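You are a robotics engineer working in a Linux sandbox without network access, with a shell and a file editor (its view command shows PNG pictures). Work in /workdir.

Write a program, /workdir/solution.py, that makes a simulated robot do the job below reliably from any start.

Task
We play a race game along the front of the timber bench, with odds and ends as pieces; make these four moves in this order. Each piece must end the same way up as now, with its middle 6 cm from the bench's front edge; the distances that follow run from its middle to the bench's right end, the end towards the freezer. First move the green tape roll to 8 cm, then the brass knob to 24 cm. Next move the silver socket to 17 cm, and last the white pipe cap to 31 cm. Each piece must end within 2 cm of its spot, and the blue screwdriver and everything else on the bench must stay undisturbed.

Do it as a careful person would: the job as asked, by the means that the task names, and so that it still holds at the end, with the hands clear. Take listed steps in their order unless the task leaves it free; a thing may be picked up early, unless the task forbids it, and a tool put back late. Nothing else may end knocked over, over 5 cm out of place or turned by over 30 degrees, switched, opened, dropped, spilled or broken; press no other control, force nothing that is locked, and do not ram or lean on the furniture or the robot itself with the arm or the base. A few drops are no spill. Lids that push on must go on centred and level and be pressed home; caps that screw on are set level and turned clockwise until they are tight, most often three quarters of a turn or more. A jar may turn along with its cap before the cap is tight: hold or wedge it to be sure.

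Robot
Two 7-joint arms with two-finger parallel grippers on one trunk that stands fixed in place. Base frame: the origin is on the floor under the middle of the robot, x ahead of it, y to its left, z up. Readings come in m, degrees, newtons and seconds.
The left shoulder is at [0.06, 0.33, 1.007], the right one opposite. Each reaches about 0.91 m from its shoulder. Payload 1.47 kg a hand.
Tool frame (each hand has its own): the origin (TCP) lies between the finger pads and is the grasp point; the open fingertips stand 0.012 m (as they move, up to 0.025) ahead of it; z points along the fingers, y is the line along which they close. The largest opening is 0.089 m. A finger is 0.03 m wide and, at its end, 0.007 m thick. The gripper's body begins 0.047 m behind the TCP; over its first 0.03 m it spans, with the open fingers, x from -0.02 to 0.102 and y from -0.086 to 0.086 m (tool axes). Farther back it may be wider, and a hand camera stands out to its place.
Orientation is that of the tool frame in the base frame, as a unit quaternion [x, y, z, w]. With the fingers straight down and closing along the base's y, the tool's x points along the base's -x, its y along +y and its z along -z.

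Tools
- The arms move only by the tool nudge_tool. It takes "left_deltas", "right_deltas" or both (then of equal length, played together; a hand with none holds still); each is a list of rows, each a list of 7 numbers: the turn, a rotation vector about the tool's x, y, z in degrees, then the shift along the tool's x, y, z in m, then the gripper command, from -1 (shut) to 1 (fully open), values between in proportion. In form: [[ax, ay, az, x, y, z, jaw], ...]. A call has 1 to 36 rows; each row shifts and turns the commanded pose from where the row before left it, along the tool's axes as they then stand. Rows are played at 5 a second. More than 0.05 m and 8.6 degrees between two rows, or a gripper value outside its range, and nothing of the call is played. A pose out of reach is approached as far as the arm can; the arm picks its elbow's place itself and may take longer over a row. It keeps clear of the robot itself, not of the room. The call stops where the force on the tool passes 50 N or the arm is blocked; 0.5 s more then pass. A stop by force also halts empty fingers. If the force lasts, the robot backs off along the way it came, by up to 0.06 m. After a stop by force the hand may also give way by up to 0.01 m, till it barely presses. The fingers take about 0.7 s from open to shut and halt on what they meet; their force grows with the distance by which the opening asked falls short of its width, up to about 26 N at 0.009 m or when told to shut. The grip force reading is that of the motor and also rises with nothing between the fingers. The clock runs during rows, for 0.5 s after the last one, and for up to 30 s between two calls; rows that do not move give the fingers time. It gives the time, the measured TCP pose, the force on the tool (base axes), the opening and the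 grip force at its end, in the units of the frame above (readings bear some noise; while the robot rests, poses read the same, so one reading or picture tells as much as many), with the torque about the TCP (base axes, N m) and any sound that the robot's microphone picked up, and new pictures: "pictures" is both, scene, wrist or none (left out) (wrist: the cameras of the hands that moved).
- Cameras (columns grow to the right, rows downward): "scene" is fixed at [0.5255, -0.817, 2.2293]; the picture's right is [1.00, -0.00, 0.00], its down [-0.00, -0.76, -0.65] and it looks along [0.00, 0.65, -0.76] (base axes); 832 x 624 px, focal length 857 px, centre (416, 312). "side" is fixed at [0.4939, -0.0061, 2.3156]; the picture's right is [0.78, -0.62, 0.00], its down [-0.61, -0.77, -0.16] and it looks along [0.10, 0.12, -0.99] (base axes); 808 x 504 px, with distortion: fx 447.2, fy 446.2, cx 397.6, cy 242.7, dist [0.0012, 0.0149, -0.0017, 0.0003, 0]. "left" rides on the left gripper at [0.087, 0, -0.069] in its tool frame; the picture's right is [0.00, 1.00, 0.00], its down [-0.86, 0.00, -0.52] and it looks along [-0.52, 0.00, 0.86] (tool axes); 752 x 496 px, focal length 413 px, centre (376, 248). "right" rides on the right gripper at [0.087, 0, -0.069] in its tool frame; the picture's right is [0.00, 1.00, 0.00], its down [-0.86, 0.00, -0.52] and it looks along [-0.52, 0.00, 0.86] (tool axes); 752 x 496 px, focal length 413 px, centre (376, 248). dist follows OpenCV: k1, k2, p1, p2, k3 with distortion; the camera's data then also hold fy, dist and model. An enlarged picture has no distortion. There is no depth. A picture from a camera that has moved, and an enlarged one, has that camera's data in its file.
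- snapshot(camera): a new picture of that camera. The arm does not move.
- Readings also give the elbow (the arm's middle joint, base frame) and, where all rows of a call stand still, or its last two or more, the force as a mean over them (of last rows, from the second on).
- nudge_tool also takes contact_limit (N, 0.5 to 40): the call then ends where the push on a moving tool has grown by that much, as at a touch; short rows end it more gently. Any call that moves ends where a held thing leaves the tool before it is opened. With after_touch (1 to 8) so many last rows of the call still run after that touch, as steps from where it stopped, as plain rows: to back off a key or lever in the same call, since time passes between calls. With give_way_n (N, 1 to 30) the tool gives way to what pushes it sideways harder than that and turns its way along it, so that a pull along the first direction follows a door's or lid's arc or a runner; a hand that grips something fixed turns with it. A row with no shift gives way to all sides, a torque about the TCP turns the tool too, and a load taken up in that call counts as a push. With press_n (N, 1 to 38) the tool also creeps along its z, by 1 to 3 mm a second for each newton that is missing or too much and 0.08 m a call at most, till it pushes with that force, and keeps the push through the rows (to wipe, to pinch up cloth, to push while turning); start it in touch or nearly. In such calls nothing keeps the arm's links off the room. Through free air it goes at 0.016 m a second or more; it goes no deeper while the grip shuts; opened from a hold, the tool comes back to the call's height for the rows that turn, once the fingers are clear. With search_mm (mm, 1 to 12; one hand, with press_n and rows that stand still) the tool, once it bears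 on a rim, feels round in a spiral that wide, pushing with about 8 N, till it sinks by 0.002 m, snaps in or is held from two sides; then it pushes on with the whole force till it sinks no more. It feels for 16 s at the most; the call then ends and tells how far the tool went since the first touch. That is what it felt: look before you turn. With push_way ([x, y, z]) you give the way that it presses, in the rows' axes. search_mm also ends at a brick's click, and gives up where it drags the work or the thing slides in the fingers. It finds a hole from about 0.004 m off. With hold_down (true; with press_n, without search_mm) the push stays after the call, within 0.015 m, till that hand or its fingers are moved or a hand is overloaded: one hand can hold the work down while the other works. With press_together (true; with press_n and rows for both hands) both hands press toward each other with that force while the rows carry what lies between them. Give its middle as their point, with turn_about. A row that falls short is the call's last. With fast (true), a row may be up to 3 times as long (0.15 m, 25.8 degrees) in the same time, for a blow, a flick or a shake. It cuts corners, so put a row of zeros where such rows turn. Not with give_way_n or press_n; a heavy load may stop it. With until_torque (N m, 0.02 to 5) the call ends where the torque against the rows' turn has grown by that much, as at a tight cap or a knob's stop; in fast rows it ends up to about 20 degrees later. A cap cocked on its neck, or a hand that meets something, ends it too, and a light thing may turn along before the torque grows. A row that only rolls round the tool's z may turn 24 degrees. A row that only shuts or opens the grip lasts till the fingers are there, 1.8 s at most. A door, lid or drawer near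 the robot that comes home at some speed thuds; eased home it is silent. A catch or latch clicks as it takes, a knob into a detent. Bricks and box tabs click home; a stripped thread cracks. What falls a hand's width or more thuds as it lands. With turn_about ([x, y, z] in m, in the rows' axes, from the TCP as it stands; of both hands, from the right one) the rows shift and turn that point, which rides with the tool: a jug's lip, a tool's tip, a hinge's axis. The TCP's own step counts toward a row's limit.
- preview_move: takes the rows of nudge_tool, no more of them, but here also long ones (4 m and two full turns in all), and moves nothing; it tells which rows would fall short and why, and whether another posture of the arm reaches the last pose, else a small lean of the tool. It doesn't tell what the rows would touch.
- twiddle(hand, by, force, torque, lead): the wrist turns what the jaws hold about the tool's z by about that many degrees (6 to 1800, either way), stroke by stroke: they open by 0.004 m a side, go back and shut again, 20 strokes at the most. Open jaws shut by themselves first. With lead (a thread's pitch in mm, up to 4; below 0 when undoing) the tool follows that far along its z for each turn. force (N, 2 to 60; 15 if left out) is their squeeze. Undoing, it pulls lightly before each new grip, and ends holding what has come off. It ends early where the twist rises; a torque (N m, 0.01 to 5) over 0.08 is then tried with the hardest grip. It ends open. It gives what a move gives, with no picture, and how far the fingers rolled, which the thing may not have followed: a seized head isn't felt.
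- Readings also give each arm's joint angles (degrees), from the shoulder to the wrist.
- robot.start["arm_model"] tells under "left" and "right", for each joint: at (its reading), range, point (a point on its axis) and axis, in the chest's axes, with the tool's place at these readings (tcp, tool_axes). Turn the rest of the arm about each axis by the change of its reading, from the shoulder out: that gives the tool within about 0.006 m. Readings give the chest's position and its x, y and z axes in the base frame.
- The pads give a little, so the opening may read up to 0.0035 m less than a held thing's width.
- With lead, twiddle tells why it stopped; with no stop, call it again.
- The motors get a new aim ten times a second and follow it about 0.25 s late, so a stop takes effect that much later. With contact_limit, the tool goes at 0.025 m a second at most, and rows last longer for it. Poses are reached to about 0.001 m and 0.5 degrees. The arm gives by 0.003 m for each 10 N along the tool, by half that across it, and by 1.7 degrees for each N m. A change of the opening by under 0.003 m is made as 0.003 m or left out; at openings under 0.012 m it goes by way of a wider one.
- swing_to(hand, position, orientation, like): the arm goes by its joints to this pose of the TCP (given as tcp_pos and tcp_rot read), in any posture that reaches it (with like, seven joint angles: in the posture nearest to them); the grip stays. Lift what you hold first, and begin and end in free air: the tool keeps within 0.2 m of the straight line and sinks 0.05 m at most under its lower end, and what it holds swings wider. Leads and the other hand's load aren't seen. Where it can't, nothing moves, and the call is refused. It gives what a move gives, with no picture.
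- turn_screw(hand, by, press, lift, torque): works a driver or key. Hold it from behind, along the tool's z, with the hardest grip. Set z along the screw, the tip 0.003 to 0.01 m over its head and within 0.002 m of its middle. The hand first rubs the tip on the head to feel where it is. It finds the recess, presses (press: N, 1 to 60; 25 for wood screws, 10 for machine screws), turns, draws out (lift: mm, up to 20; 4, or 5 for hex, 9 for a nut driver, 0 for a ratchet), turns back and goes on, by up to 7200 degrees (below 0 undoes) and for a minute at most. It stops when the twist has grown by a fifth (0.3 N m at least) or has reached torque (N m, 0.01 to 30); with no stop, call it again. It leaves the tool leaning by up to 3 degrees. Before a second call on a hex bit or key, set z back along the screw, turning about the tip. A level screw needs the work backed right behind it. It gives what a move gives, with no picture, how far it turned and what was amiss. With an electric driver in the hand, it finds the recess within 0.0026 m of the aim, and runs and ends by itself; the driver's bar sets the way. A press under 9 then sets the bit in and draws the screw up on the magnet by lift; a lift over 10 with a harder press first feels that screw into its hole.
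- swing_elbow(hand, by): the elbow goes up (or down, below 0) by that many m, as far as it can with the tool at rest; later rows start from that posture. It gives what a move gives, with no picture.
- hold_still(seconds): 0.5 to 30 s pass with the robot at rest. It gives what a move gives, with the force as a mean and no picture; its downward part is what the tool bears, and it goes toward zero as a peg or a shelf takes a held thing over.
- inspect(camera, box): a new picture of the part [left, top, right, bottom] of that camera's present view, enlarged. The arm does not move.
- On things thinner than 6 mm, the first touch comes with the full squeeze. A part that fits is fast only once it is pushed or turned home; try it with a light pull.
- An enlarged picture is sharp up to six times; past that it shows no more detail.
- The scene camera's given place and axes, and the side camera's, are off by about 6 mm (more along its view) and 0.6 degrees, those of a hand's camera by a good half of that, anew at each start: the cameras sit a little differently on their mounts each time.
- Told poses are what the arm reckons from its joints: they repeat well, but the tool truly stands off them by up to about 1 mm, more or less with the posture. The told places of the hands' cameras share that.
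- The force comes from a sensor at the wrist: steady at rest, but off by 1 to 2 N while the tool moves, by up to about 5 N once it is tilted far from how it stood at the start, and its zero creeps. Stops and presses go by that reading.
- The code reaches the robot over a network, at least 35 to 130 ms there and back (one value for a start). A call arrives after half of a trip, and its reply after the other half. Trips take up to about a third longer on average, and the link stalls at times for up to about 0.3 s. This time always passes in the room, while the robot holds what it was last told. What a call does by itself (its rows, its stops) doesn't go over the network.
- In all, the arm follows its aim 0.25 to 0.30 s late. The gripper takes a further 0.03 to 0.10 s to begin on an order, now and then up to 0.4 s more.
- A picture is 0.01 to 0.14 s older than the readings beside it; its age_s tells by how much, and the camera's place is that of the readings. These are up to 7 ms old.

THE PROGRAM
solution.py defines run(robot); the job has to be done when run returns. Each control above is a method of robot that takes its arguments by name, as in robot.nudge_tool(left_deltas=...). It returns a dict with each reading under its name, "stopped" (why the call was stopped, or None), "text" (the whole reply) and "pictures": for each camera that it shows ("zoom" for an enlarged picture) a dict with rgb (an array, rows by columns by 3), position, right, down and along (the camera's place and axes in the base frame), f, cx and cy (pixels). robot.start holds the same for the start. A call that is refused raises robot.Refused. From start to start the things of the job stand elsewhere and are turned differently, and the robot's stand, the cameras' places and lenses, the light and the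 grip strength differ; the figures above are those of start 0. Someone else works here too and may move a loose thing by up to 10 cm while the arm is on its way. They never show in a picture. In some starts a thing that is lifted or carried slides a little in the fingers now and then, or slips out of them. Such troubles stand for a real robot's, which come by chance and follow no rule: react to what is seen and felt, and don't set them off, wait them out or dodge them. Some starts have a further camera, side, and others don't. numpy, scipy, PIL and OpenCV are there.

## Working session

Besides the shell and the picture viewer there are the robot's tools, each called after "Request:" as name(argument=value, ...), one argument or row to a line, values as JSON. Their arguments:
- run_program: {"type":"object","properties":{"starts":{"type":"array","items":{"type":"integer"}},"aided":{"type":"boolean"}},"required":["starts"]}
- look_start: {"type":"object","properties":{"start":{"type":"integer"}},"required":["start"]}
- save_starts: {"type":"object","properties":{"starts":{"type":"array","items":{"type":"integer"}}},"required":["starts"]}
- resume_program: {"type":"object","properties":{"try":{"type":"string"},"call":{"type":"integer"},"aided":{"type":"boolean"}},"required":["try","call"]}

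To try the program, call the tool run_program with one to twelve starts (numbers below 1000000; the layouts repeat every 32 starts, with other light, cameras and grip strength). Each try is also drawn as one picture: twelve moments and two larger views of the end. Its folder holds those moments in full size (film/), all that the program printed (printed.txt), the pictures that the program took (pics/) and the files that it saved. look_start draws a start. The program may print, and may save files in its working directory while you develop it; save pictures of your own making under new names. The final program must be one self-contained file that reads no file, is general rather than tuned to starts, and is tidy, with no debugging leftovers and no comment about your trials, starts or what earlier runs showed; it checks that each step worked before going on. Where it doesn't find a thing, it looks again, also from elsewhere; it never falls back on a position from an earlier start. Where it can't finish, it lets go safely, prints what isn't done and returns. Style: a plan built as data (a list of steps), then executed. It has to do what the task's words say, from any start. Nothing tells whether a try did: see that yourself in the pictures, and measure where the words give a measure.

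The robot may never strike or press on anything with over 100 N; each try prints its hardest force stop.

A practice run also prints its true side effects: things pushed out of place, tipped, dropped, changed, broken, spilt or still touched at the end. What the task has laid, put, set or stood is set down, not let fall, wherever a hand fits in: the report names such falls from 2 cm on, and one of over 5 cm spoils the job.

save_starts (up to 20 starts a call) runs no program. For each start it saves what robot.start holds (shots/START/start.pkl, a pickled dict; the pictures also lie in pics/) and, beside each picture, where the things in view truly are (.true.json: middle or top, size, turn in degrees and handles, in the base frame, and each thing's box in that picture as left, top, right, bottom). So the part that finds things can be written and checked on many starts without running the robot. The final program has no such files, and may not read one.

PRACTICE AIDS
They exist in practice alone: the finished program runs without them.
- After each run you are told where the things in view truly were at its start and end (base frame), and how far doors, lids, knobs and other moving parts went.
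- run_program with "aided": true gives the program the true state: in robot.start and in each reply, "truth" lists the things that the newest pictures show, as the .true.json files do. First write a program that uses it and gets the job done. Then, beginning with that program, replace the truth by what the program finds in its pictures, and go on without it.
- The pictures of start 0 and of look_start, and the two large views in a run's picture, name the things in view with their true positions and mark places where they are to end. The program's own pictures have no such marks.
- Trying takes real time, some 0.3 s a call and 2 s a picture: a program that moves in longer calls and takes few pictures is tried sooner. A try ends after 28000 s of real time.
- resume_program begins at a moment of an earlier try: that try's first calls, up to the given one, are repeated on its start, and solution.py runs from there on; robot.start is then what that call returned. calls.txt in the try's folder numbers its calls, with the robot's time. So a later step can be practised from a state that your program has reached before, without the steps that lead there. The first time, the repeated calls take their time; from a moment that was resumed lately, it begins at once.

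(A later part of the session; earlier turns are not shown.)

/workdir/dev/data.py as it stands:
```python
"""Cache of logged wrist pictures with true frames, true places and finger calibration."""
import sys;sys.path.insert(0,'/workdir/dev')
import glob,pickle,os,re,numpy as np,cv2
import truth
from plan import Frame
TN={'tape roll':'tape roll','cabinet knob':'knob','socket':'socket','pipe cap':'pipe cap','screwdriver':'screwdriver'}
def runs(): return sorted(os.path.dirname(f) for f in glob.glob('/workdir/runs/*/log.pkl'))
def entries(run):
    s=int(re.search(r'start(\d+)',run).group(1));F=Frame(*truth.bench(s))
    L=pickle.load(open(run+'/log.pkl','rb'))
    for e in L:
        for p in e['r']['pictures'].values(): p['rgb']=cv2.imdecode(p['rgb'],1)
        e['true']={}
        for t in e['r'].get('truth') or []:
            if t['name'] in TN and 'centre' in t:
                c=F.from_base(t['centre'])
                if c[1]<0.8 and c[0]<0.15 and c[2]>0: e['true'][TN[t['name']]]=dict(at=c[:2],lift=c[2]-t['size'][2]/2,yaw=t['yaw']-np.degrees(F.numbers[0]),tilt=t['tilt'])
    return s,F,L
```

View /workdir/viz/t1022.png

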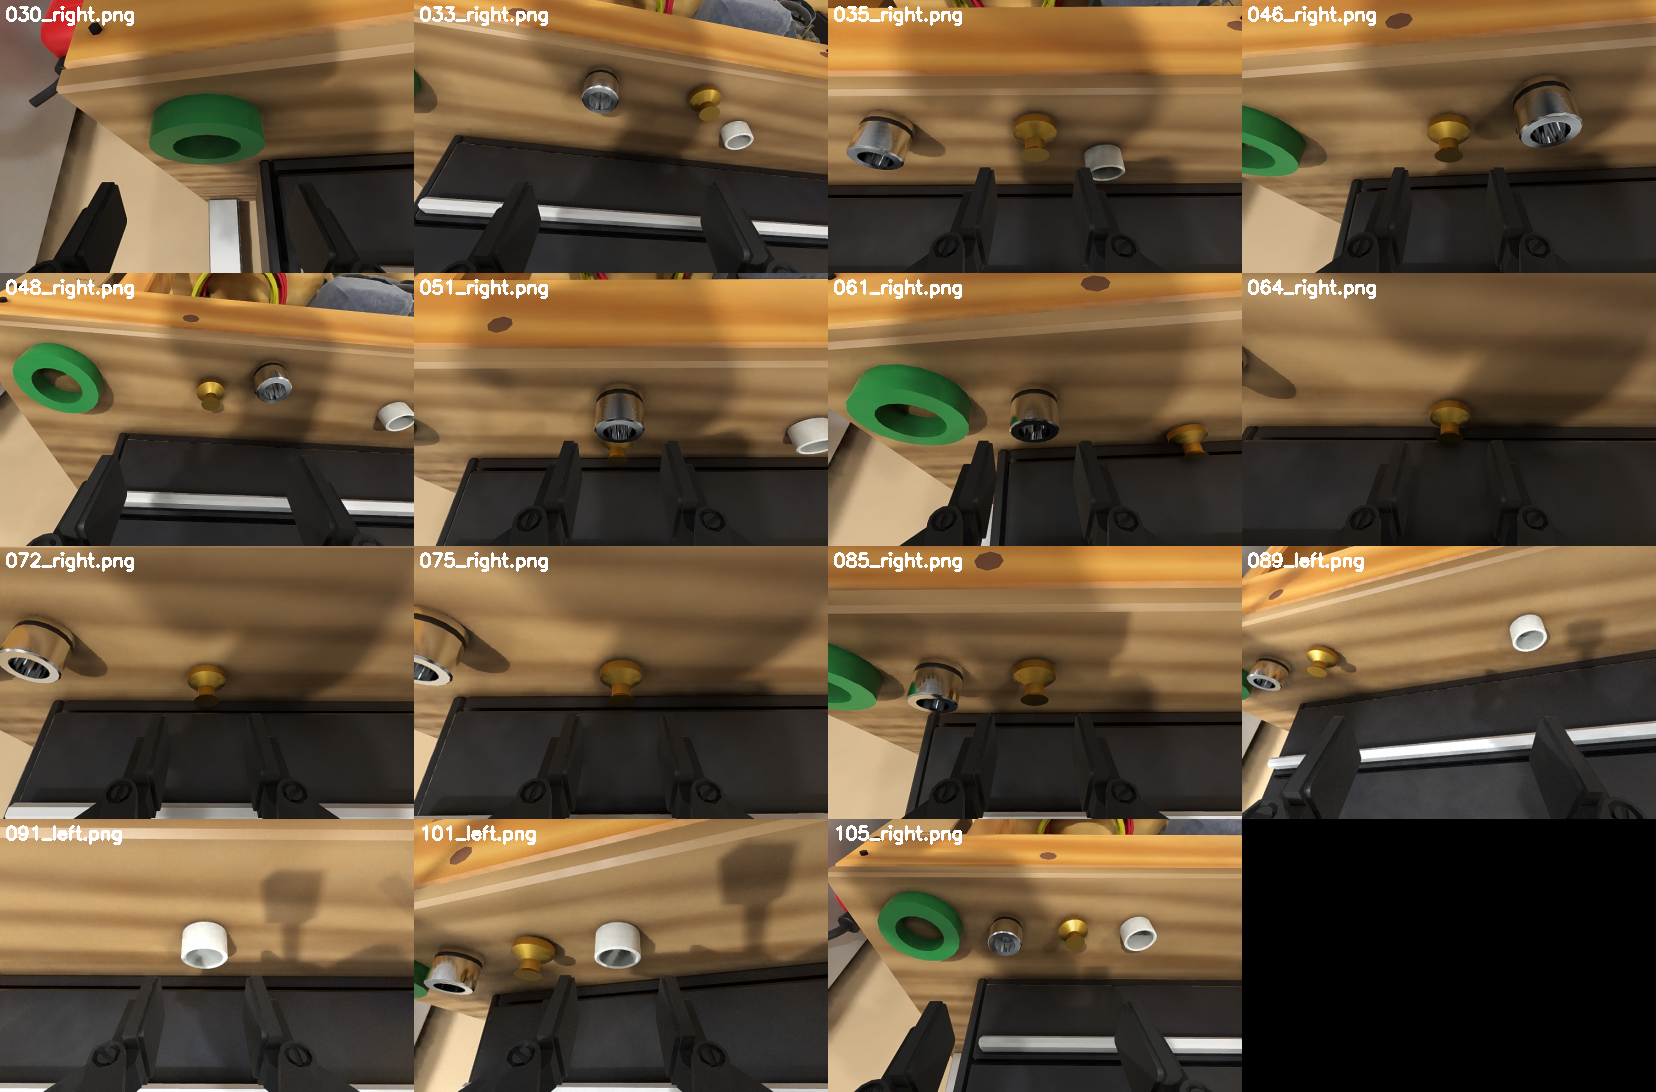

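```bash
cd /workdir && cat src/a_model.py src/b_see.py
```

```text
"""Moves four pieces along the front of the timber bench to their spots.

Places are in the bench's frame: u into the bench from its front edge, v to the left from its
right end, h up from its top. A hand's pose is (u, v, h, lean, yaw): the fingers lean into the
bench by `lean` degrees from straight down, and are turned by `yaw` degrees about the vertical.
"""
import itertools
from dataclasses import dataclass, replace

import cv2
import numpy as np
from scipy import ndimage
from scipy.optimize import minimize
from scipy.spatial.transform import Rotation

# ------------------------------------------------------------------ the furniture and the things

BENCH_HEIGHT = 1.07
# Boxes are ((u from, to), (v from, to), (h from, to)).
SLAB = ((0.0, 0.56), (0.0, 1.6), (-0.103, 0.0))
SHELF = ((0.0, 0.56), (0.0, 1.6), (-0.69, -0.595))
CHEST = ((0.138, 0.45), (0.1205, 0.7795), (0.0, 0.45))
CHEST_FOOT = 0.154  # the drawers overhang it, so a low thing may lie partly under them
HANDLES = [((0.119, 0.14), (0.145, 0.755), (h - 0.007, h + 0.007))
           for h in (0.103, 0.193, 0.273, 0.333, 0.391)]
# What lies to the left of the chest is no part of the game and is kept clear of as a whole.
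CLUTTER = [((0.02, 0.04), (0.79, 1.0), (0.0, 0.02)), ((0.08, 0.2), (0.83, 1.0), (0.0, 0.11))]


def patch(colour, weight, radius, height, start=0, end=180):
    """An arc round a piece's axis that shows a colour, in mm and degrees from the camera's side."""
    return [(colour, weight, radius / 1000, height / 1000, start, end)]


def rim(colour, weight, radius, height, start, end):
    """An arc of a piece's outline: the colour lies just within it and not just beyond it."""
    return (patch(colour, weight, radius - 1.2, height, start, end)
            + patch(colour, -weight, radius + 1.2, height, start, end))


@dataclass(frozen=True)
class Piece:
    radius: float
    height: float
    grip_top: float  # the fingers find straight sides up to this height
    least_match: float  # a picture has to match its looks this well
    looks: list


PIECES = {
    "green tape roll": Piece(0.040, 0.019, 0.019, 0.30, (
        rim("green", 2, 39.7, 0, 0, 90) + rim("green", 2, 39.7, 19, 90, 180)
        + patch("green", 1, 32, 19))),
    "brass knob": Piece(0.016, 0.027, 0.009, 0.48, (
        rim("brass", 2, 15.8, 2.3, 0, 90) + rim("brass", 1, 15.8, 8.5, 90, 120)
        + rim("brass", 1, 10, 27, 90, 180) + patch("brass", 1, 11, 12, 0, 90))),
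    "silver socket": Piece(0.017, 0.030, 0.028, 0.75, (
        patch("groove", 4, 17, 7.2, 0, 75) + patch("groove", -2, 17, 11, 0, 70)
        + patch("groove", -1, 17, 3.5, 0, 70) + patch("grey", 2, 6, 30)
        + patch("grey", 1, 14, 30) + patch("grey", -1, 17, 26.5, 0, 80)
        + patch("grey", -1, 20, 0, 0, 80))),
    "white pipe cap": Piece(0.016, 0.022, 0.022, 0.60, (
        rim("white", 2, 15.7, 1.3, 0, 90) + rim("white", 1, 15.7, 12, 85, 95)
        + rim("white", 2, 15.7, 22, 90, 180) + patch("white", 2, 15.7, 12, 0, 70)
        + patch("groove", -2, 15.7, 8, 0, 70))),
}
SCREWDRIVER = "blue screwdriver"
SCREWDRIVER_AXIS_HEIGHT = 0.015
SCREWDRIVER_LEAST_MATCH = 0.75
# Pairs of lines beside its axis: colour, weight, then from, to and aside in mm from the handle's middle.
SCREWDRIVER_LOOKS = [("blue", 2, -42, 10, 11), ("blue", -2, -42, 10, 16.5), ("blue", 1, 25, 48, 8),
                     ("blue", -1, 28, 48, 14.5), ("blue", 1, -49, -46, 2), ("blue", -1, -58, -55, 2),
                     ("blue", -1, 57, 62, 7), ("grey", 3, 62, 148, 0.7), ("grey", -1.5, 66, 148, 6)]


class Frame:
    """The bench's frame: its corner lies at (u, v) of the base frame turned by yaw."""

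    def __init__(self, yaw, u, v):
        self.yaw = yaw
        self.axes = Rotation.from_euler("z", yaw).as_matrix()
        self.origin = self.axes @ [u, v, BENCH_HEIGHT]

    def to_base(self, points):
        return np.asarray(points) @ self.axes.T + self.origin

    def from_base(self, points):
        return (np.asarray(points) - self.origin) @ self.axes

    def changed(self, turn, corner):
        """The frame that is turned by this angle and has its corner at this point of the present one."""
        u, v, _ = self.to_base(corner) @ Rotation.from_euler("z", self.yaw + turn).as_matrix()
        return Frame(self.yaw + turn, u, v)


# ------------------------------------------------------------------ the hand

FULL_GAP = 0.089
PAD_WIDTH = 0.030


def tip_length(gap):
    """How far the fingertips stand ahead of the TCP; they swing on links as they shut."""
    return np.sqrt(0.055 ** 2 - (gap / 2 - 0.009) ** 2) - 0.030


def finger_boxes(gap):
    """The pads, their backs and their links, in the tool frame."""
    side, tip = gap / 2, tip_length(gap)
    one = [((-0.015, 0.015), (side, side + 0.0075), (tip - 0.041, tip)),
           ((-0.010, 0.010), (side + 0.007, side + 0.014), (tip - 0.045, tip - 0.014)),
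           ((-0.013, 0.013), (side, side + 0.028), (tip - 0.060, tip - 0.046)),
           ((-0.010, 0.010), (side + 0.020, 0.066 + 0.45 * side), (-0.10, tip - 0.062))]
    return one + [(x, (-y[1], -y[0]), z) for x, y, z in one]


def corners(box):
    return np.array(list(itertools.product(*box)), float)


# ------------------------------------------------------------------ seeing

def ramp(values, low, high):
    return np.clip((values - low) / (high - low), 0, 1)


def grid(*axes):
    return np.stack(np.meshgrid(*axes, indexing="ij"), -1).reshape(-1, len(axes))


def best_fit(score, start, step, reach, rounds=3):
    """The best point and its score: a grid of `reach` steps round `start`, then finer grids."""
    best, step = np.array(start, float), np.array(step, float)
    for _ in range(rounds + 1):
        tried = best + grid(*[np.arange(-n, n + 1) for n in reach]) * step
        scores = np.concatenate([score(part) for part in np.array_split(tried, len(tried) // 3000 + 1)])
        best, step, reach = tried[scores.argmax()], step / 2.5, np.minimum(reach, 2)
    return best, scores.max()


class Camera:
    """A pinhole camera; its axes are the picture's right, its down and its view."""

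    def __init__(self, picture, position, axes):
        self.picture, self.position, self.axes = picture, position, axes

    @classmethod
    def as_told(cls, picture):
        axes = np.array([picture["right"], picture["down"], picture["along"]])
        return cls(picture, np.array(picture["position"]), axes)

    def within(self, origin, axes):
        """The same camera, given in a frame that has this origin and these axes."""
        return Camera(self.picture, (self.position - origin) @ axes, self.axes @ axes)

    def pixels(self, points):
        seen = (points - self.position) @ self.axes.T
        centre = [self.picture["cx"] - 0.5, self.picture["cy"] - 0.5]
        return seen[..., :2] / np.maximum(seen[..., 2:], 1e-3) * self.picture["f"] + centre

    def paint(self, canvas, points, value, scale=1):
        outline = (np.clip(self.pixels(points), -8000, 8000) + 0.5) * scale - 0.5
        cv2.fillConvexPoly(canvas, cv2.convexHull((outline * 8).astype(np.int32)), value, shift=3)


def read(image, pixels):
    """An image's values at these pixels; NaN outside it."""
    flat = pixels.reshape(-1, pixels.shape[-2], 2).astype(np.float32)
    values = cv2.remap(image, flat, None, cv2.INTER_LINEAR, borderValue=(np.nan,) * 4)
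    return values.reshape(pixels.shape[:-1] + image.shape[2:])


def tones(picture, blur=1.0):
    """Log colours, so that exposure and colour cast drop out of every difference."""
    return cv2.GaussianBlur(np.log(picture["rgb"].astype(np.float32) + 10), (0, 0), blur)


def tool_pose(readings, hand):
    return (np.array(readings[hand + "_tcp_pos"]),
            Rotation.from_quat(readings[hand + "_tcp_rot"]).as_matrix())


# Straight stretches of an open finger's outline, in mm of the tool frame, and which way is out.
FINGER_OUTLINE = [((15, 52.5, 10), (15, 52.5, -3), (0, 1, 0)),
                  ((15, 53.5, -8), (15, 53.5, -20), (0, 1, 0)),
                  ((15, 48, 11.4), (15, 51, 11.4), (0, 0, 1)),
                  ((12, 45, 11.6), (-11, 45, 11.6), (0, 0, 1)),
                  ((-14.6, 45, 7), (-14.6, 45, -22), (-1, 0, 0))]


def fit_mount(told, pictures):
    """Where a hand's camera truly sits on the tool, from the open fingers' outline in its pictures."""
    starts, ends, outs = np.array(FINGER_OUTLINE).transpose(1, 0, 2) / 1000
    points = np.linspace(starts, ends, 10, axis=1)
    points, outs = np.vstack([points, points * [1, -1, 1]]), np.vstack([outs, outs * [1, -1, 1]])
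    line = told.pixels(points)
    normals = (line[:, -1] - line[:, 0])[:, ::-1] * [1, -1]
    facing = ((told.pixels(points[:, 0] + outs) - line[:, 0]) * normals).sum(1)
    normals = (normals * (np.sign(facing) / np.linalg.norm(normals, axis=1))[:, None]).repeat(10, 0)
    points = points.reshape(-1, 3)
    error = np.zeros(4)  # a shift along the camera's axes and a roll about its view
    for blur, step, reach in ((2.5, 0.001, (8, 8, 15, 0)), (1.0, 0.0004, (3, 3, 4, 5))):
        light = np.max([tones(picture, blur).mean(2) for picture in pictures], 0)

        def contrast(errors):
            rolls = Rotation.from_rotvec(errors[:, 3:] * told.axes[2]).as_matrix()
            line = told.pixels((points - told.position - (errors[:, :3] @ told.axes)[:, None]) @ rolls + told.position)
            across = read(light, line + 1.5 * blur * normals) - read(light, line - 1.5 * blur * normals)
            return np.nan_to_num(np.tanh(across / 0.6)).mean(1)

        error, _ = best_fit(contrast, error, (step, step, step, 0.004), reach, rounds=2)
    roll = Rotation.from_rotvec(error[3] * told.axes[2])
    return Camera(told.picture, told.position + error[:3] @ told.axes, roll.apply(told.axes))


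def guess_bench(pictures):
    """The bench's frame to a few cm: where its shape best covers the wood, dark and light parts."""
    boxes = [(1, SHELF), (1, SLAB), (2, CHEST)] + [(3, handle) for handle in HANDLES]
    points = np.array([corners(box) for _, box in boxes])
    # Rows: background, timber, chest, handle. Columns: the picture shows wood, dark, light.
    agreement = np.array([[0, 0, 0], [1, -0.5, -1.5], [-2, 1, -0.7], [-2, -1, 2]])
    shown = []
    for picture in pictures:
        red, green, blue = cv2.resize(tones(picture, 2), None, fx=0.25, fy=0.25).transpose(2, 0, 1)
        warm, light = red - blue, (red + green + blue) / 3
        warm, light = warm - np.percentile(warm, 20), light - np.percentile(light, 90)
        wood = (warm > 0.35) & (np.abs(red - 2 * green + blue) < 0.6) & (light > -1.4)
        shown.append((Camera.as_told(picture), np.where(wood, 0, np.where(light < -0.85, 1, 2))))

    def cover(numbers):
        placed, total = Frame(*numbers).to_base(points), 0
        for camera, kinds in shown:
            canvas = np.zeros(kinds.shape, np.uint8)
            for (label, _), box in zip(boxes, placed):
                camera.paint(canvas, box, label, 0.25)
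            total += agreement[canvas, kinds].sum()
        return total

    rough = grid(np.radians(np.arange(-90, 91, 15)), np.arange(0.35, 0.81, 0.075), np.arange(-0.9, 0.11, 0.2))
    fits = []
    for numbers in sorted(rough, key=cover, reverse=True)[:4]:
        for size in (1, 0.3):
            simplex = np.vstack([numbers, numbers + size * np.diag([0.1, 0.04, 0.08])])
            numbers = minimize(lambda x: -cover(x), numbers, method="Nelder-Mead",
                               options={"initial_simplex": simplex, "xatol": 2e-3, "fatol": 20}).x
        fits.append(numbers)
    return Frame(*max(fits, key=cover))


class View:
    """A picture from a hand's camera, with the camera's true place and the fingers masked out."""

    def __init__(self, picture, readings, hand, mount):
        origin, axes = tool_pose(readings, hand)
        self.camera = Camera(picture, origin + axes @ mount.position, mount.axes @ axes.T)
        self.tones = tones(picture)
        fingers = np.zeros(self.tones.shape[:2], np.uint8)
        for box in finger_boxes(readings[hand + "_finger_gap"]):
            mount.paint(fingers, corners(box), 1)
        self.tones[cv2.dilate(fingers, np.ones((9, 9), np.uint8)) > 0] = np.nan

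    def edges(self):
        """How plainly each pixel lies on an edge, with the doubled angle of the way across it."""
        down, right = np.gradient(self.tones, axis=(0, 1))
        field = np.dstack([(right ** 2 - down ** 2).sum(2), 2 * (right * down).sum(2)])
        strength = np.linalg.norm(field, axis=2, keepdims=True)
        return field / (strength + 0.05 ** 2)

    def colours(self, camera):
        """How plainly each pixel shows each colour, judged against the bench's top."""
        red, green, blue = self.tones.transpose(2, 0, 1)
        shades = np.dstack([red - green, green - blue, (red + green + blue) / 3])
        top = read(shades, camera.pixels(grid(np.arange(0.01, 0.13, 0.005), np.arange(0.01, 0.8, 0.005), [0])))
        reddish, yellowish, light = (shades - np.nanmedian(top, 0)).transpose(2, 0, 1)
        filled = np.nan_to_num(light)
        thin_dark = cv2.morphologyEx(filled, cv2.MORPH_BLACKHAT, np.ones((17, 17), np.uint8)) + 0 * light
        blueness = ramp(-yellowish, 0.55, 0.75)
        grey = ramp(-yellowish, 0.1, 0.25) * (1 - blueness)
        return {"green": ramp(-reddish, 0.25, 0.65), "blue": blueness, "grey": grey,
                "brass": ramp(yellowish, 0.1, 0.35) * (1 - ramp(-reddish, 0.15, 0.3)),
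                "white": grey * ramp(light, -0.5, -0.1), "groove": ramp(thin_dark, 0.2, 0.7)}


# Straight edges of the furniture that run along the bench, and those that fix its right end.
EDGES_ALONG = [((0.003, 0.02, 0), (0.003, 0.8, 0)), ((0, 0.02, -0.003), (0, 0.8, -0.003)),
               ((0, 0.02, -0.017), (0, 0.8, -0.017)), ((0, 0.1, -0.103), (0, 0.8, -0.103)),
               ((CHEST_FOOT, 0.13, 0), (CHEST_FOOT, 0.77, 0))]
EDGES_ACROSS = [((0.01, 0.0025, 0), (0.3, 0.0025, 0)), ((0, 0.003, -0.005), (0, 0.003, -0.1)),
                *[((CHEST_FOOT, v, 0.003), (CHEST_FOOT, v, 0.09)) for v in CHEST[1]]]


def fit_bench(frame, view):
    """The bench's frame from its edges, and how plainly both its front and its end showed (0 to 1)."""
    camera, field = view.camera.within(frame.origin, frame.axes), view.edges()
    pivot = camera.position * [0, 1, 0]

    def moved(points, changes):
        turns = Rotation.from_euler("z", changes[:, :1]).as_matrix()
        return (points - pivot) @ turns.transpose(0, 2, 1) + pivot + (changes[:, None, [1, 2, 0]] * [1, 1, 0])

    def match(edges, changes):
        total, count = 0, 0
        for start, end in edges:
            line = camera.pixels(moved(np.linspace(start, end, 60), changes))
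            way = np.gradient(line, axis=1)
            angle = 2 * np.arctan2(way[..., 1], way[..., 0])
            found = read(field, line)
            agreement = -found[..., 0] * np.cos(angle) - found[..., 1] * np.sin(angle)
            total, count = total + np.nansum(agreement, 1), count + np.isfinite(agreement).sum(1)
        return total / (count + 30)

    change, _ = best_fit(lambda c: match(EDGES_ALONG, c), np.zeros(3), (0.005, 0.0012, 0), (10, 35, 0), rounds=1)
    change, end = best_fit(lambda c: match(EDGES_ACROSS, c), change, (0, 0, 0.001), (0, 0, 150))
    change, front = best_fit(lambda c: match(EDGES_ALONG, c), change, (0.002, 0.0006, 0), (3, 3, 0))
    return frame.changed(change[0], moved(np.zeros((1, 3)), change[None])[0, 0]), min(front, end)


def straighten_bench(frame, views):
    """The frame laid along the front edge as these views see it, each of them right before itself."""
    edge = []
    for view in views:
        own, _ = fit_bench(frame, view)
        edge.append(frame.from_base(own.to_base(own.from_base(view.camera.position) * [0, 1, 0])))
    u, v, _ = np.transpose(edge)
    slope, offset = np.polyfit(v, u, 1)
    return frame.changed(-slope, (offset, 0, 0))


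def weigh(colours, terms):
    """How well terms (colour, weight, pixels) match: 1 at best, and less if much is out of view."""
    total, most, shown = 0, 0, []
    for colour, weight, pixels in terms:
        values = read(colours[colour], pixels)
        count = np.isfinite(values).sum(-1)
        total = total + weight * np.nansum(values, -1) / np.maximum(count, 1)
        most += max(weight, 0)
        shown.append(count / pixels.shape[-2])
    return total / most * ramp(np.mean(shown, 0), 0.4, 0.8)


def find_piece(piece, camera, colours):
    """The place (u, v) near the front edge that looks most like the piece, and how well it matches."""
    def match(places):
        toward = np.arctan2(*(camera.position[:2] - places).T[::-1])[:, None]
        terms = []
        for colour, weight, radius, height, start, end in piece.looks:
            half = np.radians(start + (end - start) * (np.arange(7) + 0.5) / 7)
            angles = toward + np.r_[-half, half]
            points = np.stack([places[:, :1] + radius * np.cos(angles),
                               places[:, 1:] + radius * np.sin(angles), np.full(angles.shape, height)], -1)
            terms.append((colour, weight, camera.pixels(points)))
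        u, v = places.T
        free_top = (v > 0) & (v < CLUTTER[1][1][0]) & ((u < CHEST[0][0]) | (v < CHEST[1][0] - piece.radius))
        return weigh(colours, terms) * free_top

    start, _ = best_fit(match, (0.086, camera.position[1]), (0.002, 0.002), (43, 140), rounds=0)
    return best_fit(match, start, (0.001, 0.001), (3, 3), rounds=2)


def find_screwdriver(camera, colours):
    """The handle's middle (u, v) with the angle that the shaft points to, and how well they match."""
    def match(poses):
        middle = np.c_[poses[:, :2], np.full(len(poses), SCREWDRIVER_AXIS_HEIGHT)]
        way = np.c_[np.cos(poses[:, 2]), np.sin(poses[:, 2]), np.zeros(len(poses))]
        across = np.cross(way, middle - camera.position)
        across /= np.linalg.norm(across, axis=1, keepdims=True)
        terms = []
        for colour, weight, start, end, aside in SCREWDRIVER_LOOKS:
            offsets = grid(np.linspace(start, end, 6), (-aside, aside)) / 1000
            terms.append((colour, weight, camera.pixels(middle[:, None] + offsets @ np.stack([way, across], 1))))
        return weigh(colours, terms)

    strip = grid(np.arange(-0.01, 0.14, 0.003), np.arange(0, 0.85, 0.003), [SCREWDRIVER_AXIS_HEIGHT])
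    blue = strip[read(colours["blue"], camera.pixels(strip)) > 0.5]
    if len(blue) < 200:
        return None, 0.0
    pose, score = best_fit(match, (*np.median(blue[:, :2], 0), 0), (0.003, 0.003, np.radians(2)), (4, 4, 90))
    # Seen from aside or from low down, other things can pass for its shaft.
    square_on = camera.position[2] > 0.14 and abs(camera.position[1] - pose[1]) < 0.13
    return pose, score if square_on else score - 0.18
```

```bash
cd /workdir && cat src/c_plan.py; cat dev/mk.sh; ls dev
```

```text
# ------------------------------------------------------------------ planning

SHOULDERS = {"left": (0.06, 0.33, 1.007), "right": (0.06, -0.33, 1.007)}
LEANS = np.arange(15, 51, 5)
YAWS = np.array([-60, -50, -40, -30, -22, -15, -10, -5, 0, 5, 10, 15, 22, 30, 40, 50, 60])
PAD_FLOAT = 0.002  # the pads' lowest corner stays this far over the bench
HOVER = 0.045  # drawn back by this height, the fingers clear everything in the game
LIFTS = np.array([0, 0.012, 0.023, 0.034, 0.045])


def tool_axes(poses):
    lean, yaw = np.radians(poses[..., 3]), np.radians(poses[..., 4])
    cl, sl, cy, sy = np.cos(lean), np.sin(lean), np.cos(yaw), np.sin(yaw)
    rows = [(-cl * cy, -sy, sl * cy), (-cl * sy, cy, sl * sy), (-sl, 0 * sl, -cl)]
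    return np.stack([np.stack(row, -1) for row in rows], -2)


def raised(poses, height):
    return poses + np.array([0, 0, height, 0, 0])


def drawn_back(poses, height):
    """The poses pulled back along the fingers till they are this much higher."""
    fingers = tool_axes(poses)[..., 2]
    return np.concatenate([poses[..., :3] + fingers * height / fingers[..., 2:], poses[..., 3:]], -1)


def hand_points(gap):
    """Points all over the fingers, the gripper's body and its camera, in the tool frame."""
    def skin(box, step):
        points = grid(*[np.linspace(low, high, int(np.ceil((high - low) / step)) + 1) for low, high in box])
        return points[box_distance(points, box) > -1e-6]

    body = [((-0.024, 0.028), (-0.05, 0.05), (-0.10, -0.048)),
            ((-0.038, 0.038), (-0.045, 0.045), (-0.20, -0.11)),
            ((-0.058, -0.03), (-0.025, 0.025), (-0.124, -0.082))]
    camera = [(x, y, z) for y in (-0.016, 0, 0.016)
              for x, z in ((0.098, -0.066), (0.112, -0.088), (0.074, -0.078), (0.086, -0.072), (0.05, -0.108))]
    steps = (0.008, 0.011, 0.015, 0.025) * 2
    return np.vstack([*map(skin, finger_boxes(gap), steps), *[skin(box, 0.022) for box in body], camera])


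def box_distance(points, box):
    low, high = np.array(box).T
    beyond = np.maximum(low - points, points - high)
    return np.linalg.norm(np.maximum(beyond, 0), axis=-1) + np.minimum(beyond.max(-1), 0)


@dataclass(frozen=True)
class Lump:
    """Something that lies on the bench: all within `radius` of a line, up to `height`."""
    start: np.ndarray
    end: np.ndarray
    radius: float
    height: float

    def distance(self, points, margin=0.0):
        line, offset = self.end - self.start, points[..., :2] - self.start
        share = np.clip(offset @ line / max(line @ line, 1e-9), 0, 1)
        side = np.linalg.norm(offset - share[..., None] * line, axis=-1) - self.radius - margin
        top = points[..., 2] - self.height
        return np.hypot(np.maximum(side, 0), np.maximum(top, 0)) + np.minimum(np.maximum(side, top), 0)


def lumps_of(name, place):
    if name in PIECES:
        return [Lump(place, place, PIECES[name].radius, PIECES[name].height)]
    middle, way = place[:2], np.array([np.cos(place[2]), np.sin(place[2])])
    return [Lump(middle - 0.038 * way, middle + 0.04 * way, 0.016, 0.03),
            Lump(middle + 0.05 * way, middle + 0.149 * way, 0.003, 0.019)]


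def clearance(poses, gap, lumps):
    """The least distance from the hand in each pose to the furniture and the lumps."""
    shape = hand_points(gap)
    points = (shape @ np.swapaxes(tool_axes(poses), -1, -2) + poses[..., None, :3]).astype(np.float32)
    distances = [box_distance(points, box).min(-1) for box in (CHEST, *HANDLES[:2], *CLUTTER)]
    distances.append(box_distance(points[..., shape[:, 2] < -0.045, :], SLAB).min(-1))
    return np.min(distances + [lump.distance(points).min(-1) for lump in lumps], 0)


def strain(hand, frame, poses):
    """A cost that grows as the arm nears its full stretch or the end of its last joint."""
    shoulder = np.einsum("...i,...ij->...j", frame.from_base(SHOULDERS[hand]) - poses[..., :3], tool_axes(poses))
    x, y, z = np.moveaxis(shoulder, -1, 0)
    stretch = np.hypot(np.hypot(x, y) - 0.076, z + 0.247)
    twist = np.degrees(np.arctan2(y if hand == "left" else -y, x))
    cost = (np.maximum(stretch - 0.59, 0) / 0.02) ** 2 + (np.maximum(14 - twist, 0) / 10) ** 2
    return np.where((stretch > 0.643) | (twist < -25), np.inf, cost)


def open_gap(piece):
    return min(2 * piece.radius + 0.012, FULL_GAP)


def holding_pose(piece, u, v, lean, yaw, setback):
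    """The pose that holds a piece standing at (u, v), with the pads' lowest corner `setback` before it."""
    u, v = u - setback * np.cos(np.radians(yaw)), v - setback * np.sin(np.radians(yaw))
    poses = np.stack(np.broadcast_arrays(u, v, PAD_FLOAT, lean, yaw), -1)
    poses[..., :3] -= tool_axes(poses) @ [PAD_WIDTH / 2, 0, tip_length(2 * piece.radius)]
    return poses


@dataclass(frozen=True)
class Grip:
    """One way to take a piece at `start` and to set it down at `end`."""
    cost: float
    hand: str
    piece: Piece
    start: np.ndarray
    end: np.ndarray
    setback: float
    pick: np.ndarray
    drop: np.ndarray


def best_grip(piece, start, end, lumps, effort):
    """The grip with the most room and the least effort(hand, poses); its cost is inf if none fits."""
    leans = np.radians(LEANS)
    # Close to the chest the fingers have to stay short, and so meet the piece higher up.
    depth = start[0] if start[1] + piece.radius > CHEST[1][0] - 0.01 else 0
    setbacks = np.maximum(depth + PAD_WIDTH * np.cos(leans) - (CHEST[0][0] - 0.005), 0.004)
    contact_low = PAD_FLOAT + setbacks * np.tan(leans)
    lean_cost = ((LEANS - 25) / 15) ** 2 + (np.maximum(contact_low + 0.003 - piece.grip_top, 0) / 0.001) ** 2
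    poses, costs = [], []
    for place in (start, end):
        held = holding_pose(piece, *place, LEANS[:, None], YAWS, setbacks[:, None])
        way = np.stack([drawn_back(held, height) for height in (0, 0.012, 0.026, HOVER)])
        room = clearance(way, open_gap(piece), lumps).min(0)
        tight = np.where(room < 0.0015, np.inf, (np.maximum(0.012 - room, 0) / 0.004) ** 2)
        poses.append(held)
        costs.append({hand: tight + (YAWS / 60) ** 2 + effort(hand, way).max(0) for hand in SHOULDERS})
    grips = []
    for hand, lean in itertools.product(SHOULDERS, range(len(LEANS))):
        pick, drop = costs[0][hand][lean], costs[1][hand][lean]
        grips.append(Grip(pick.min() + drop.min() + lean_cost[lean], hand, piece, start, end, setbacks[lean],
                          poses[0][lean, pick.argmin()], poses[1][lean, drop.argmin()]))
    return min(grips, key=lambda grip: grip.cost)


def carry_path(grip, lumps):
    """Poses that carry the piece low over the bench: round other things, and over them only at need."""
    piece, count = grip.piece, int(abs(grip.end[1] - grip.start[1]) / 0.01) + 2
    depths = np.arange(0.02, 0.121, 0.005)
    v, u, lift = np.meshgrid(np.linspace(grip.start[1], grip.end[1], count), depths, LIFTS, indexing="ij")
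    yaws = np.linspace(grip.pick[4], grip.drop[4], count)[:, None, None]
    poses = holding_pose(piece, u, v, grip.pick[3], yaws, grip.setback)
    poses[..., 2] += lift
    room = np.stack([clearance(row, 2 * piece.radius, lumps) for row in poses])
    # A piece that lies partly under the drawers has to slide out before it is lifted.
    sliding_out = (lift == 0) & (u < grip.start[0] + 0.003)
    room = np.where(sliding_out, room, np.minimum(room, CHEST[0][0] - piece.radius - u))
    above = np.zeros(u.shape, bool)
    for lump in lumps:
        room = np.minimum(room, lump.distance(np.stack([u, v, lift], -1), piece.radius))
        above |= lump.distance(np.stack([u, v, 0 * lift], -1), piece.radius) < 0.002
    cost = np.where(lift > 0, 0.6 * lift, 0.1) + 0.01 * (np.maximum(0.014 - room, 0) / 0.004) ** 3 + 0.25 * above
    cost += 20 * np.maximum(0.06 - u, 0) ** 2  # what slips near the edge may fall off it

    steps = np.linalg.norm(grid((-0.01, 0, 0.01), (-0.005, 0, 0.005), (-0.011, 0, 0.011)), axis=1).reshape(3, 3, 3)
    cell, last = (0, np.abs(depths - grip.start[0]).argmin(), 0), (count - 1, np.abs(depths - grip.end[0]).argmin(), 1)
    to_go = np.full(u.shape, 1e6)
    to_go[last] = 0
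    for _ in range(2 * count + 60):
        to_go = np.minimum(to_go, cost + ndimage.grey_erosion(to_go, structure=-steps, mode="constant", cval=1e6))
    to_go, steps[1, 1, 1] = np.pad(to_go, 1, constant_values=1e6), 1e6
    path = []
    while cell != last:
        around = to_go[tuple(slice(index, index + 3) for index in cell)] + steps
        cell = tuple(np.add(cell, np.unravel_index(around.argmin(), around.shape)) - 1)
        path.append(poses[cell])
    path[-1] = raised(grip.drop, LIFTS[1])
    return path


def viewpoint(v, stand_off, effort):
    """The hand and pose that best look down on the front strip at v."""
    lean, yaw = grid((10, 15, 20, 25, 30), YAWS[np.abs(YAWS) <= 40]).T
    turn = np.radians(yaw)
    poses = np.c_[0.06 - stand_off * np.cos(turn), v - stand_off * np.sin(turn), np.full(len(yaw), 0.15), lean, yaw]
    costs = {hand: effort(hand, poses) + (yaw / 25) ** 2 + ((lean - 10) / 10) ** 2 for hand in SHOULDERS}
    hand = min(costs, key=lambda hand: costs[hand].min())
    return hand, poses[costs[hand].argmin()]
#!/bin/bash
cd /workdir; if [ "$1" = final ]; then cat src/[a-z]_*.py > solution.py; else cat src/[a-z]_*.py dev/wrap.py > solution.py; fi; python -c "import solution" && wc -l solution.py; rm -rf __pycache__
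aided_tail.py
coarse.pkl
coarse.py
coarse2.py
data.py
digest.py
ed.py
ends.py
fing.py
knobtest.py
lib.py
logs.py
lose.py
mk.sh
mont.py
plan.py
show.py
t_alias.py
t_bench.py
t_bench2.py
t_curve.py
t_drv.py
t_mover.py
t_path.py
t_piece.py
t_plan.py
t_slide.py
t_stats.py
t_stats2.py
t_stats3.py
truth.py
util.py
wrap.py
```

```bash
cd /workdir && cat > dev/sheet.py <<'E'
import sys,glob,cv2,numpy as np
d,a,b=sys.argv[1],int(sys.argv[2]),int(sys.argv[3])
fs=[f for f in sorted(glob.glob(f'/workdir/runs/{d}/pics/*.png')) if 'scene' not in f and 'side' not in f][a:b]
T=[]
for f in fs:
    im=cv2.resize(cv2.imread(f)[:400],None,fx=0.5,fy=0.5,interpolation=cv2.INTER_AREA)
    cv2.putText(im,d.split('start')[-1]+' '+f.split('/')[-1],(5,20),0,0.6,(255,255,255),2);T.append(im)
while len(T)%4: T.append(T[0]*0)
cv2.imwrite(f'/workdir/viz/{sys.argv[4]}.png',np.vstack([np.hstack(T[i:i+4]) for i in range(0,len(T),4)]))
E
python dev/sheet.py 020_start1018 -10 -2 s1; python dev/sheet.py 021_start1030 -13 -5 s2; python -c "
import cv2,numpy as np
cv2.imwrite('/workdir/viz/s12.png',np.vstack([cv2.imread('/workdir/viz/s1.png'),cv2.imread('/workdir/viz/s2.png')]))"; sed -n 34,58p runs/020_start1018/calls.txt | tr '\n' ';'; echo; sed -n 22,48p runs/021_start1030/calls.txt | tr '\n' ';'
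```

```text
34 79.2 s nudge_tool;35 79.3 s snapshot;36 82.7 s nudge_tool;37 82.8 s snapshot;38 87.5 s nudge_tool;39 87.7 s snapshot;40 90.1 s nudge_tool;41 93.8 s nudge_tool;42 95.3 s nudge_tool;43 96.4 s nudge_tool;44 98.9 s nudge_tool;45 99.0 s snapshot;46 103.6 s nudge_tool;47 103.8 s snapshot;48 106.1 s nudge_tool;49 109.3 s nudge_tool;50 110.4 s nudge_tool;51 119.6 s nudge_tool;52 121.0 s nudge_tool;53 122.0 s nudge_tool;54 124.1 s nudge_tool;55 124.2 s snapshot;56 128.0 s nudge_tool;57 128.1 s snapshot;58 131.8 s nudge_tool;
22 48.3 s nudge_tool;23 48.3 s snapshot;24 51.9 s nudge_tool;25 51.9 s snapshot;26 55.1 s nudge_tool;27 55.2 s snapshot;28 57.4 s nudge_tool;29 60.6 s nudge_tool;30 62.2 s nudge_tool;31 63.7 s nudge_tool;32 65.7 s nudge_tool;33 65.7 s snapshot;34 68.1 s nudge_tool;35 68.2 s snapshot;36 70.3 s nudge_tool;37 73.0 s nudge_tool;38 74.5 s nudge_tool;39 78.1 s nudge_tool;40 79.2 s nudge_tool;41 81.0 s nudge_tool;42 81.1 s snapshot;43 84.0 s nudge_tool;44 84.1 s snapshot;45 87.6 s nudge_tool;46 87.7 s snapshot;47 90.0 s nudge_tool;48 93.0 s nudge_tool;
```

View /workdir/viz/s12.png

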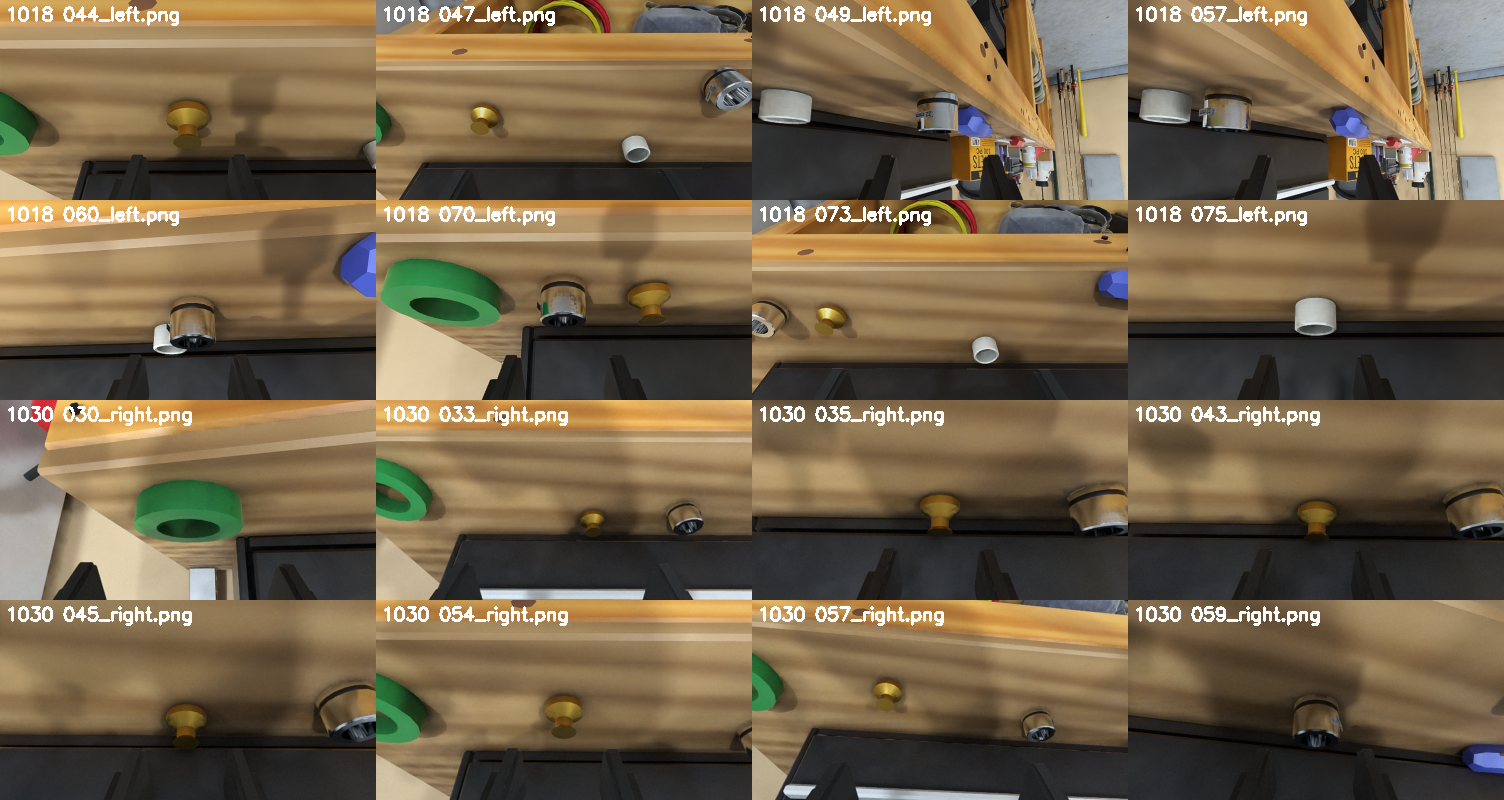

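```bash
cd /workdir && cp solution.py dev/final_v1.py && cp -r src dev/src_v1 && cat dev/wrap.py && cat dev/lib.py dev/logs.py | head -150
```

```text
# ================= DEV LOGGING (not part of the final program)
import pickle as _pk, time as _tm, traceback as _tb, sys as _sys
np.set_printoptions(suppress=True, linewidth=220, precision=4)
_TN={'tape roll':'green tape roll','cabinet knob':'brass knob','socket':'silver socket','pipe cap':'white pipe cap','screwdriver':SCREWDRIVER}
Frame.numbers=property(lambda s:np.r_[s.yaw,(s.origin@s.axes)[:2]])
class _Dev:
    job=None;log=[];out=[];true={};n=0;clock=0
def _say(*a): _Dev.out.append(' '.join(str(x) for x in a))
def _who():
    f=_sys._getframe(2);names=[]
    while f and f.f_code.co_name!='run':
        if not f.f_code.co_name.startswith(('_','<')) and f.f_code.co_name not in('play','go','call','wrapped'): names.append(f.f_code.co_name)
        f=f.f_back
    return '/'.join(names[::-1])
def _note(r,tag,hand):
    F=_Dev.job.frame if _Dev.job and hasattr(_Dev.job,'frame') else None
    for t in r.get('truth') or []:
        if t['name'] in _TN and 'centre' in t:
            c=np.array(t['centre']);k=_TN[t['name']]
            if k==SCREWDRIVER and (F is None or F.from_base(c)[1]>0.8 or F.from_base(c)[0]>0.15): continue
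            if F is None or (F.from_base(c)[0]>0.16 and F.from_base(c)[1]>0.13): continue
            if F and k in _Dev.true and (np.linalg.norm(c-_Dev.true[k][0])>0.0025 or t.get('tilt',0)>2): _say('      TRUTH',k,F.from_base(_Dev.true[k][0]).round(3),'->',F.from_base(c).round(3),'tilt',t.get('tilt'))
            _Dev.true[k]=(c,t['yaw'])
    if r.get('pictures'):
        pics={k:{**p,'rgb':cv2.imencode('.png',p['rgb'])[1]} for k,p in r['pictures'].items() if k!='side'}
        _Dev.log.append(dict(tag=tag,hand=hand,n=_Dev.n,frame=F.numbers if F else None,r={**{k:v for k,v in r.items() if k!='pictures'},'pictures':pics}))
class _Proxy:
    def __init__(s,robot): s._r=robot;s.start=robot.start;s.Refused=robot.Refused;s.last=robot.start;_note(robot.start,'start',None)
    def __getattr__(s,name):
        def call(**k):
            who=_who();_Dev.n+=1;r=getattr(s._r,name)(**k)
            if name=='snapshot': _note({**s.last,**r},who,k['camera']);_say(_Dev.n,'snap',k['camera'],who);return r
            s.last=r;_Dev.clock=r['clock'];hs=[h for h in('left','right') if h+'_deltas' in k or k.get('hand')==h]
            for h in hs:
                F=_Dev.job.frame;p,A=tool_pose(r,h);A=F.axes.T@A
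                pose=np.r_[F.from_base(p).round(4),np.degrees([np.arctan2(-A[2,0],-A[2,2]),np.arctan2(-A[0,1],A[1,1])]).round(1)]
                _say(_Dev.n,f"{r['clock']:.0f}s",h[0],name[:5],who,len(k.get(h+'_deltas',[])),pose,'STOP '+str(r['stopped']) if r['stopped'] else '','gap',r[h+'_finger_gap'],'F',np.round(r[h+'_ft_force'],1),'j',np.round(r[h+'_joint angles']).astype(int))
            _note(r,who,hs[0] if hs else None)
            return r
        return call
def _wrap(owner,name,after):
    f=getattr(owner,name) if not isinstance(owner,dict) else owner[name]
    def wrapped(*a,**k):
        r=f(*a,**k);after(r,*a,**k);return r
    if isinstance(owner,dict): owner[name]=wrapped
    else: setattr(owner,name,wrapped)
def _err(name,place):
    if name not in _Dev.true: return ''
    c,y=_Dev.true[name];F=_Dev.job.frame;t=F.from_base(c)[:2]
    if name==SCREWDRIVER: place=place[:2]+0.051*np.array([np.cos(place[2]),np.sin(place[2])])
    return 'err '+str(((place[:2]-t)*1000).round(1))
def _fp(r,piece,*a,**k):
    name=[n for n,p in PIECES.items() if p is piece][0]
    if r[1]>piece.least_match-0.12: _say('      see',name,r[0].round(4),f'q{r[1]:.2f}',_err(name,r[0]) ,'' if r[1]>=piece.least_match else '(rejected)')
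def _fs(r,*a,**k):
    if r[1]>0.7: _say('      see driver',r[0].round(3),f'q{r[1]:.2f}',_err(SCREWDRIVER,r[0]),'' if r[1]>=SCREWDRIVER_LEAST_MATCH else '(rejected)')
_wrap(globals(),'find_piece',_fp);_wrap(globals(),'find_screwdriver',_fs)
_wrap(globals(),'fit_bench',lambda r,*a,**k:_say('   BENCH',np.degrees(r[0].numbers[0]).round(2),r[0].numbers[1:].round(4),r[1:]))
_wrap(globals(),'straighten_bench',lambda r,*a,**k:_say('   STRAIGHT',np.degrees(r.numbers[0]).round(2),r.numbers[1:].round(4)))
_wrap(globals(),'guess_bench',lambda r,*a,**k:_say('   GUESS',np.degrees(r.numbers[0]).round(2),r.numbers[1:].round(4)))
_wrap(Job,'next_trip',lambda r,*a,**k:_say('   TRIP',r[0],r[1].hand,f'c{r[1].cost:.1f}',r[1].start.round(3),r[1].end.round(3),r[1].pick.round(3),r[1].drop.round(3)))
_init=Job.__init__
def _job_init(s,robot): _Dev.job=s;_init(s,robot)
Job.__init__=_job_init
_run=run
def run(robot):
    t=_tm.process_time()
    try: _run(_Proxy(robot))
    except Exception: _say(_tb.format_exc());print(_tb.format_exc()[-600:])
    finally:
        J=_Dev.job
        _say('END',{k:v.place.round(4).tolist() for k,v in J.seen.items()})
        print('calls',_Dev.n,'clock',_Dev.clock,'cpu',round(_tm.process_time()-t),'stops',sum('STOP' in l for l in _Dev.out),'awk',len(J.awkward),'frame',np.degrees(J.frame.numbers[0]).round(2),J.frame.numbers[1:].round(4))
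        open('dev.txt','w').write('\n'.join(_Dev.out)+'\n');_pk.dump(_Dev.log,open('log.pkl','wb'))
import sys,glob,types,warnings
sys.path.insert(0,'/workdir/dev')
def source(): return ''.join(open(f).read() for f in sorted(glob.glob('/workdir/src/[a-z]_*.py')))
open('/tmp/sol.py','w').write(source());sys.path.insert(0,'/tmp')
from sol import *
Frame.numbers=property(lambda s:np.r_[s.yaw,(s.origin@s.axes)[:2]])
import data,pickle,time
np.set_printoptions(suppress=True,precision=4,linewidth=200)
NAME={'tape roll':'green tape roll','knob':'brass knob','socket':'silver socket','pipe cap':'white pipe cap','screwdriver':SCREWDRIVER}
def mounts(L):
    M={}
    for h in ('left','right'):
        r=L[0]['r'];told=Camera.as_told(r['pictures'][h]).within(*tool_pose(r,h))
        E=[e for e in L if e['hand']==h and e['r'][h+'_finger_gap']>0.088]
        M[h]=fit_mount(told,[e['r']['pictures'][h] for e in [L[0]]+E[:1]]);M[h].shift=np.r_[(M[h].position-told.position)@told.axes.T,np.degrees(M[h].axes[0]@told.axes[1])/1000]
    return M
def view(e,M): h=e['hand'];return View(e['r']['pictures'][h],e['r'],h,M[h])
import pickle,cv2,numpy as np,glob
def load(run):
    L=pickle.load(open((glob.glob(f"/workdir/runs/{run}/log.pkl") or glob.glob(f"/workdir/runs/{run}*/log.pkl"))[0],'rb'))
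    for e in L:
        for p in e['r']['pictures'].values(): p['rgb']=cv2.imdecode(p['rgb'],1)
    return L
def pic(e): return e['r']['pictures'][e['hand']]
```

```bash
cd /workdir && dev/mk.sh
```

```text
1012 solution.py
```

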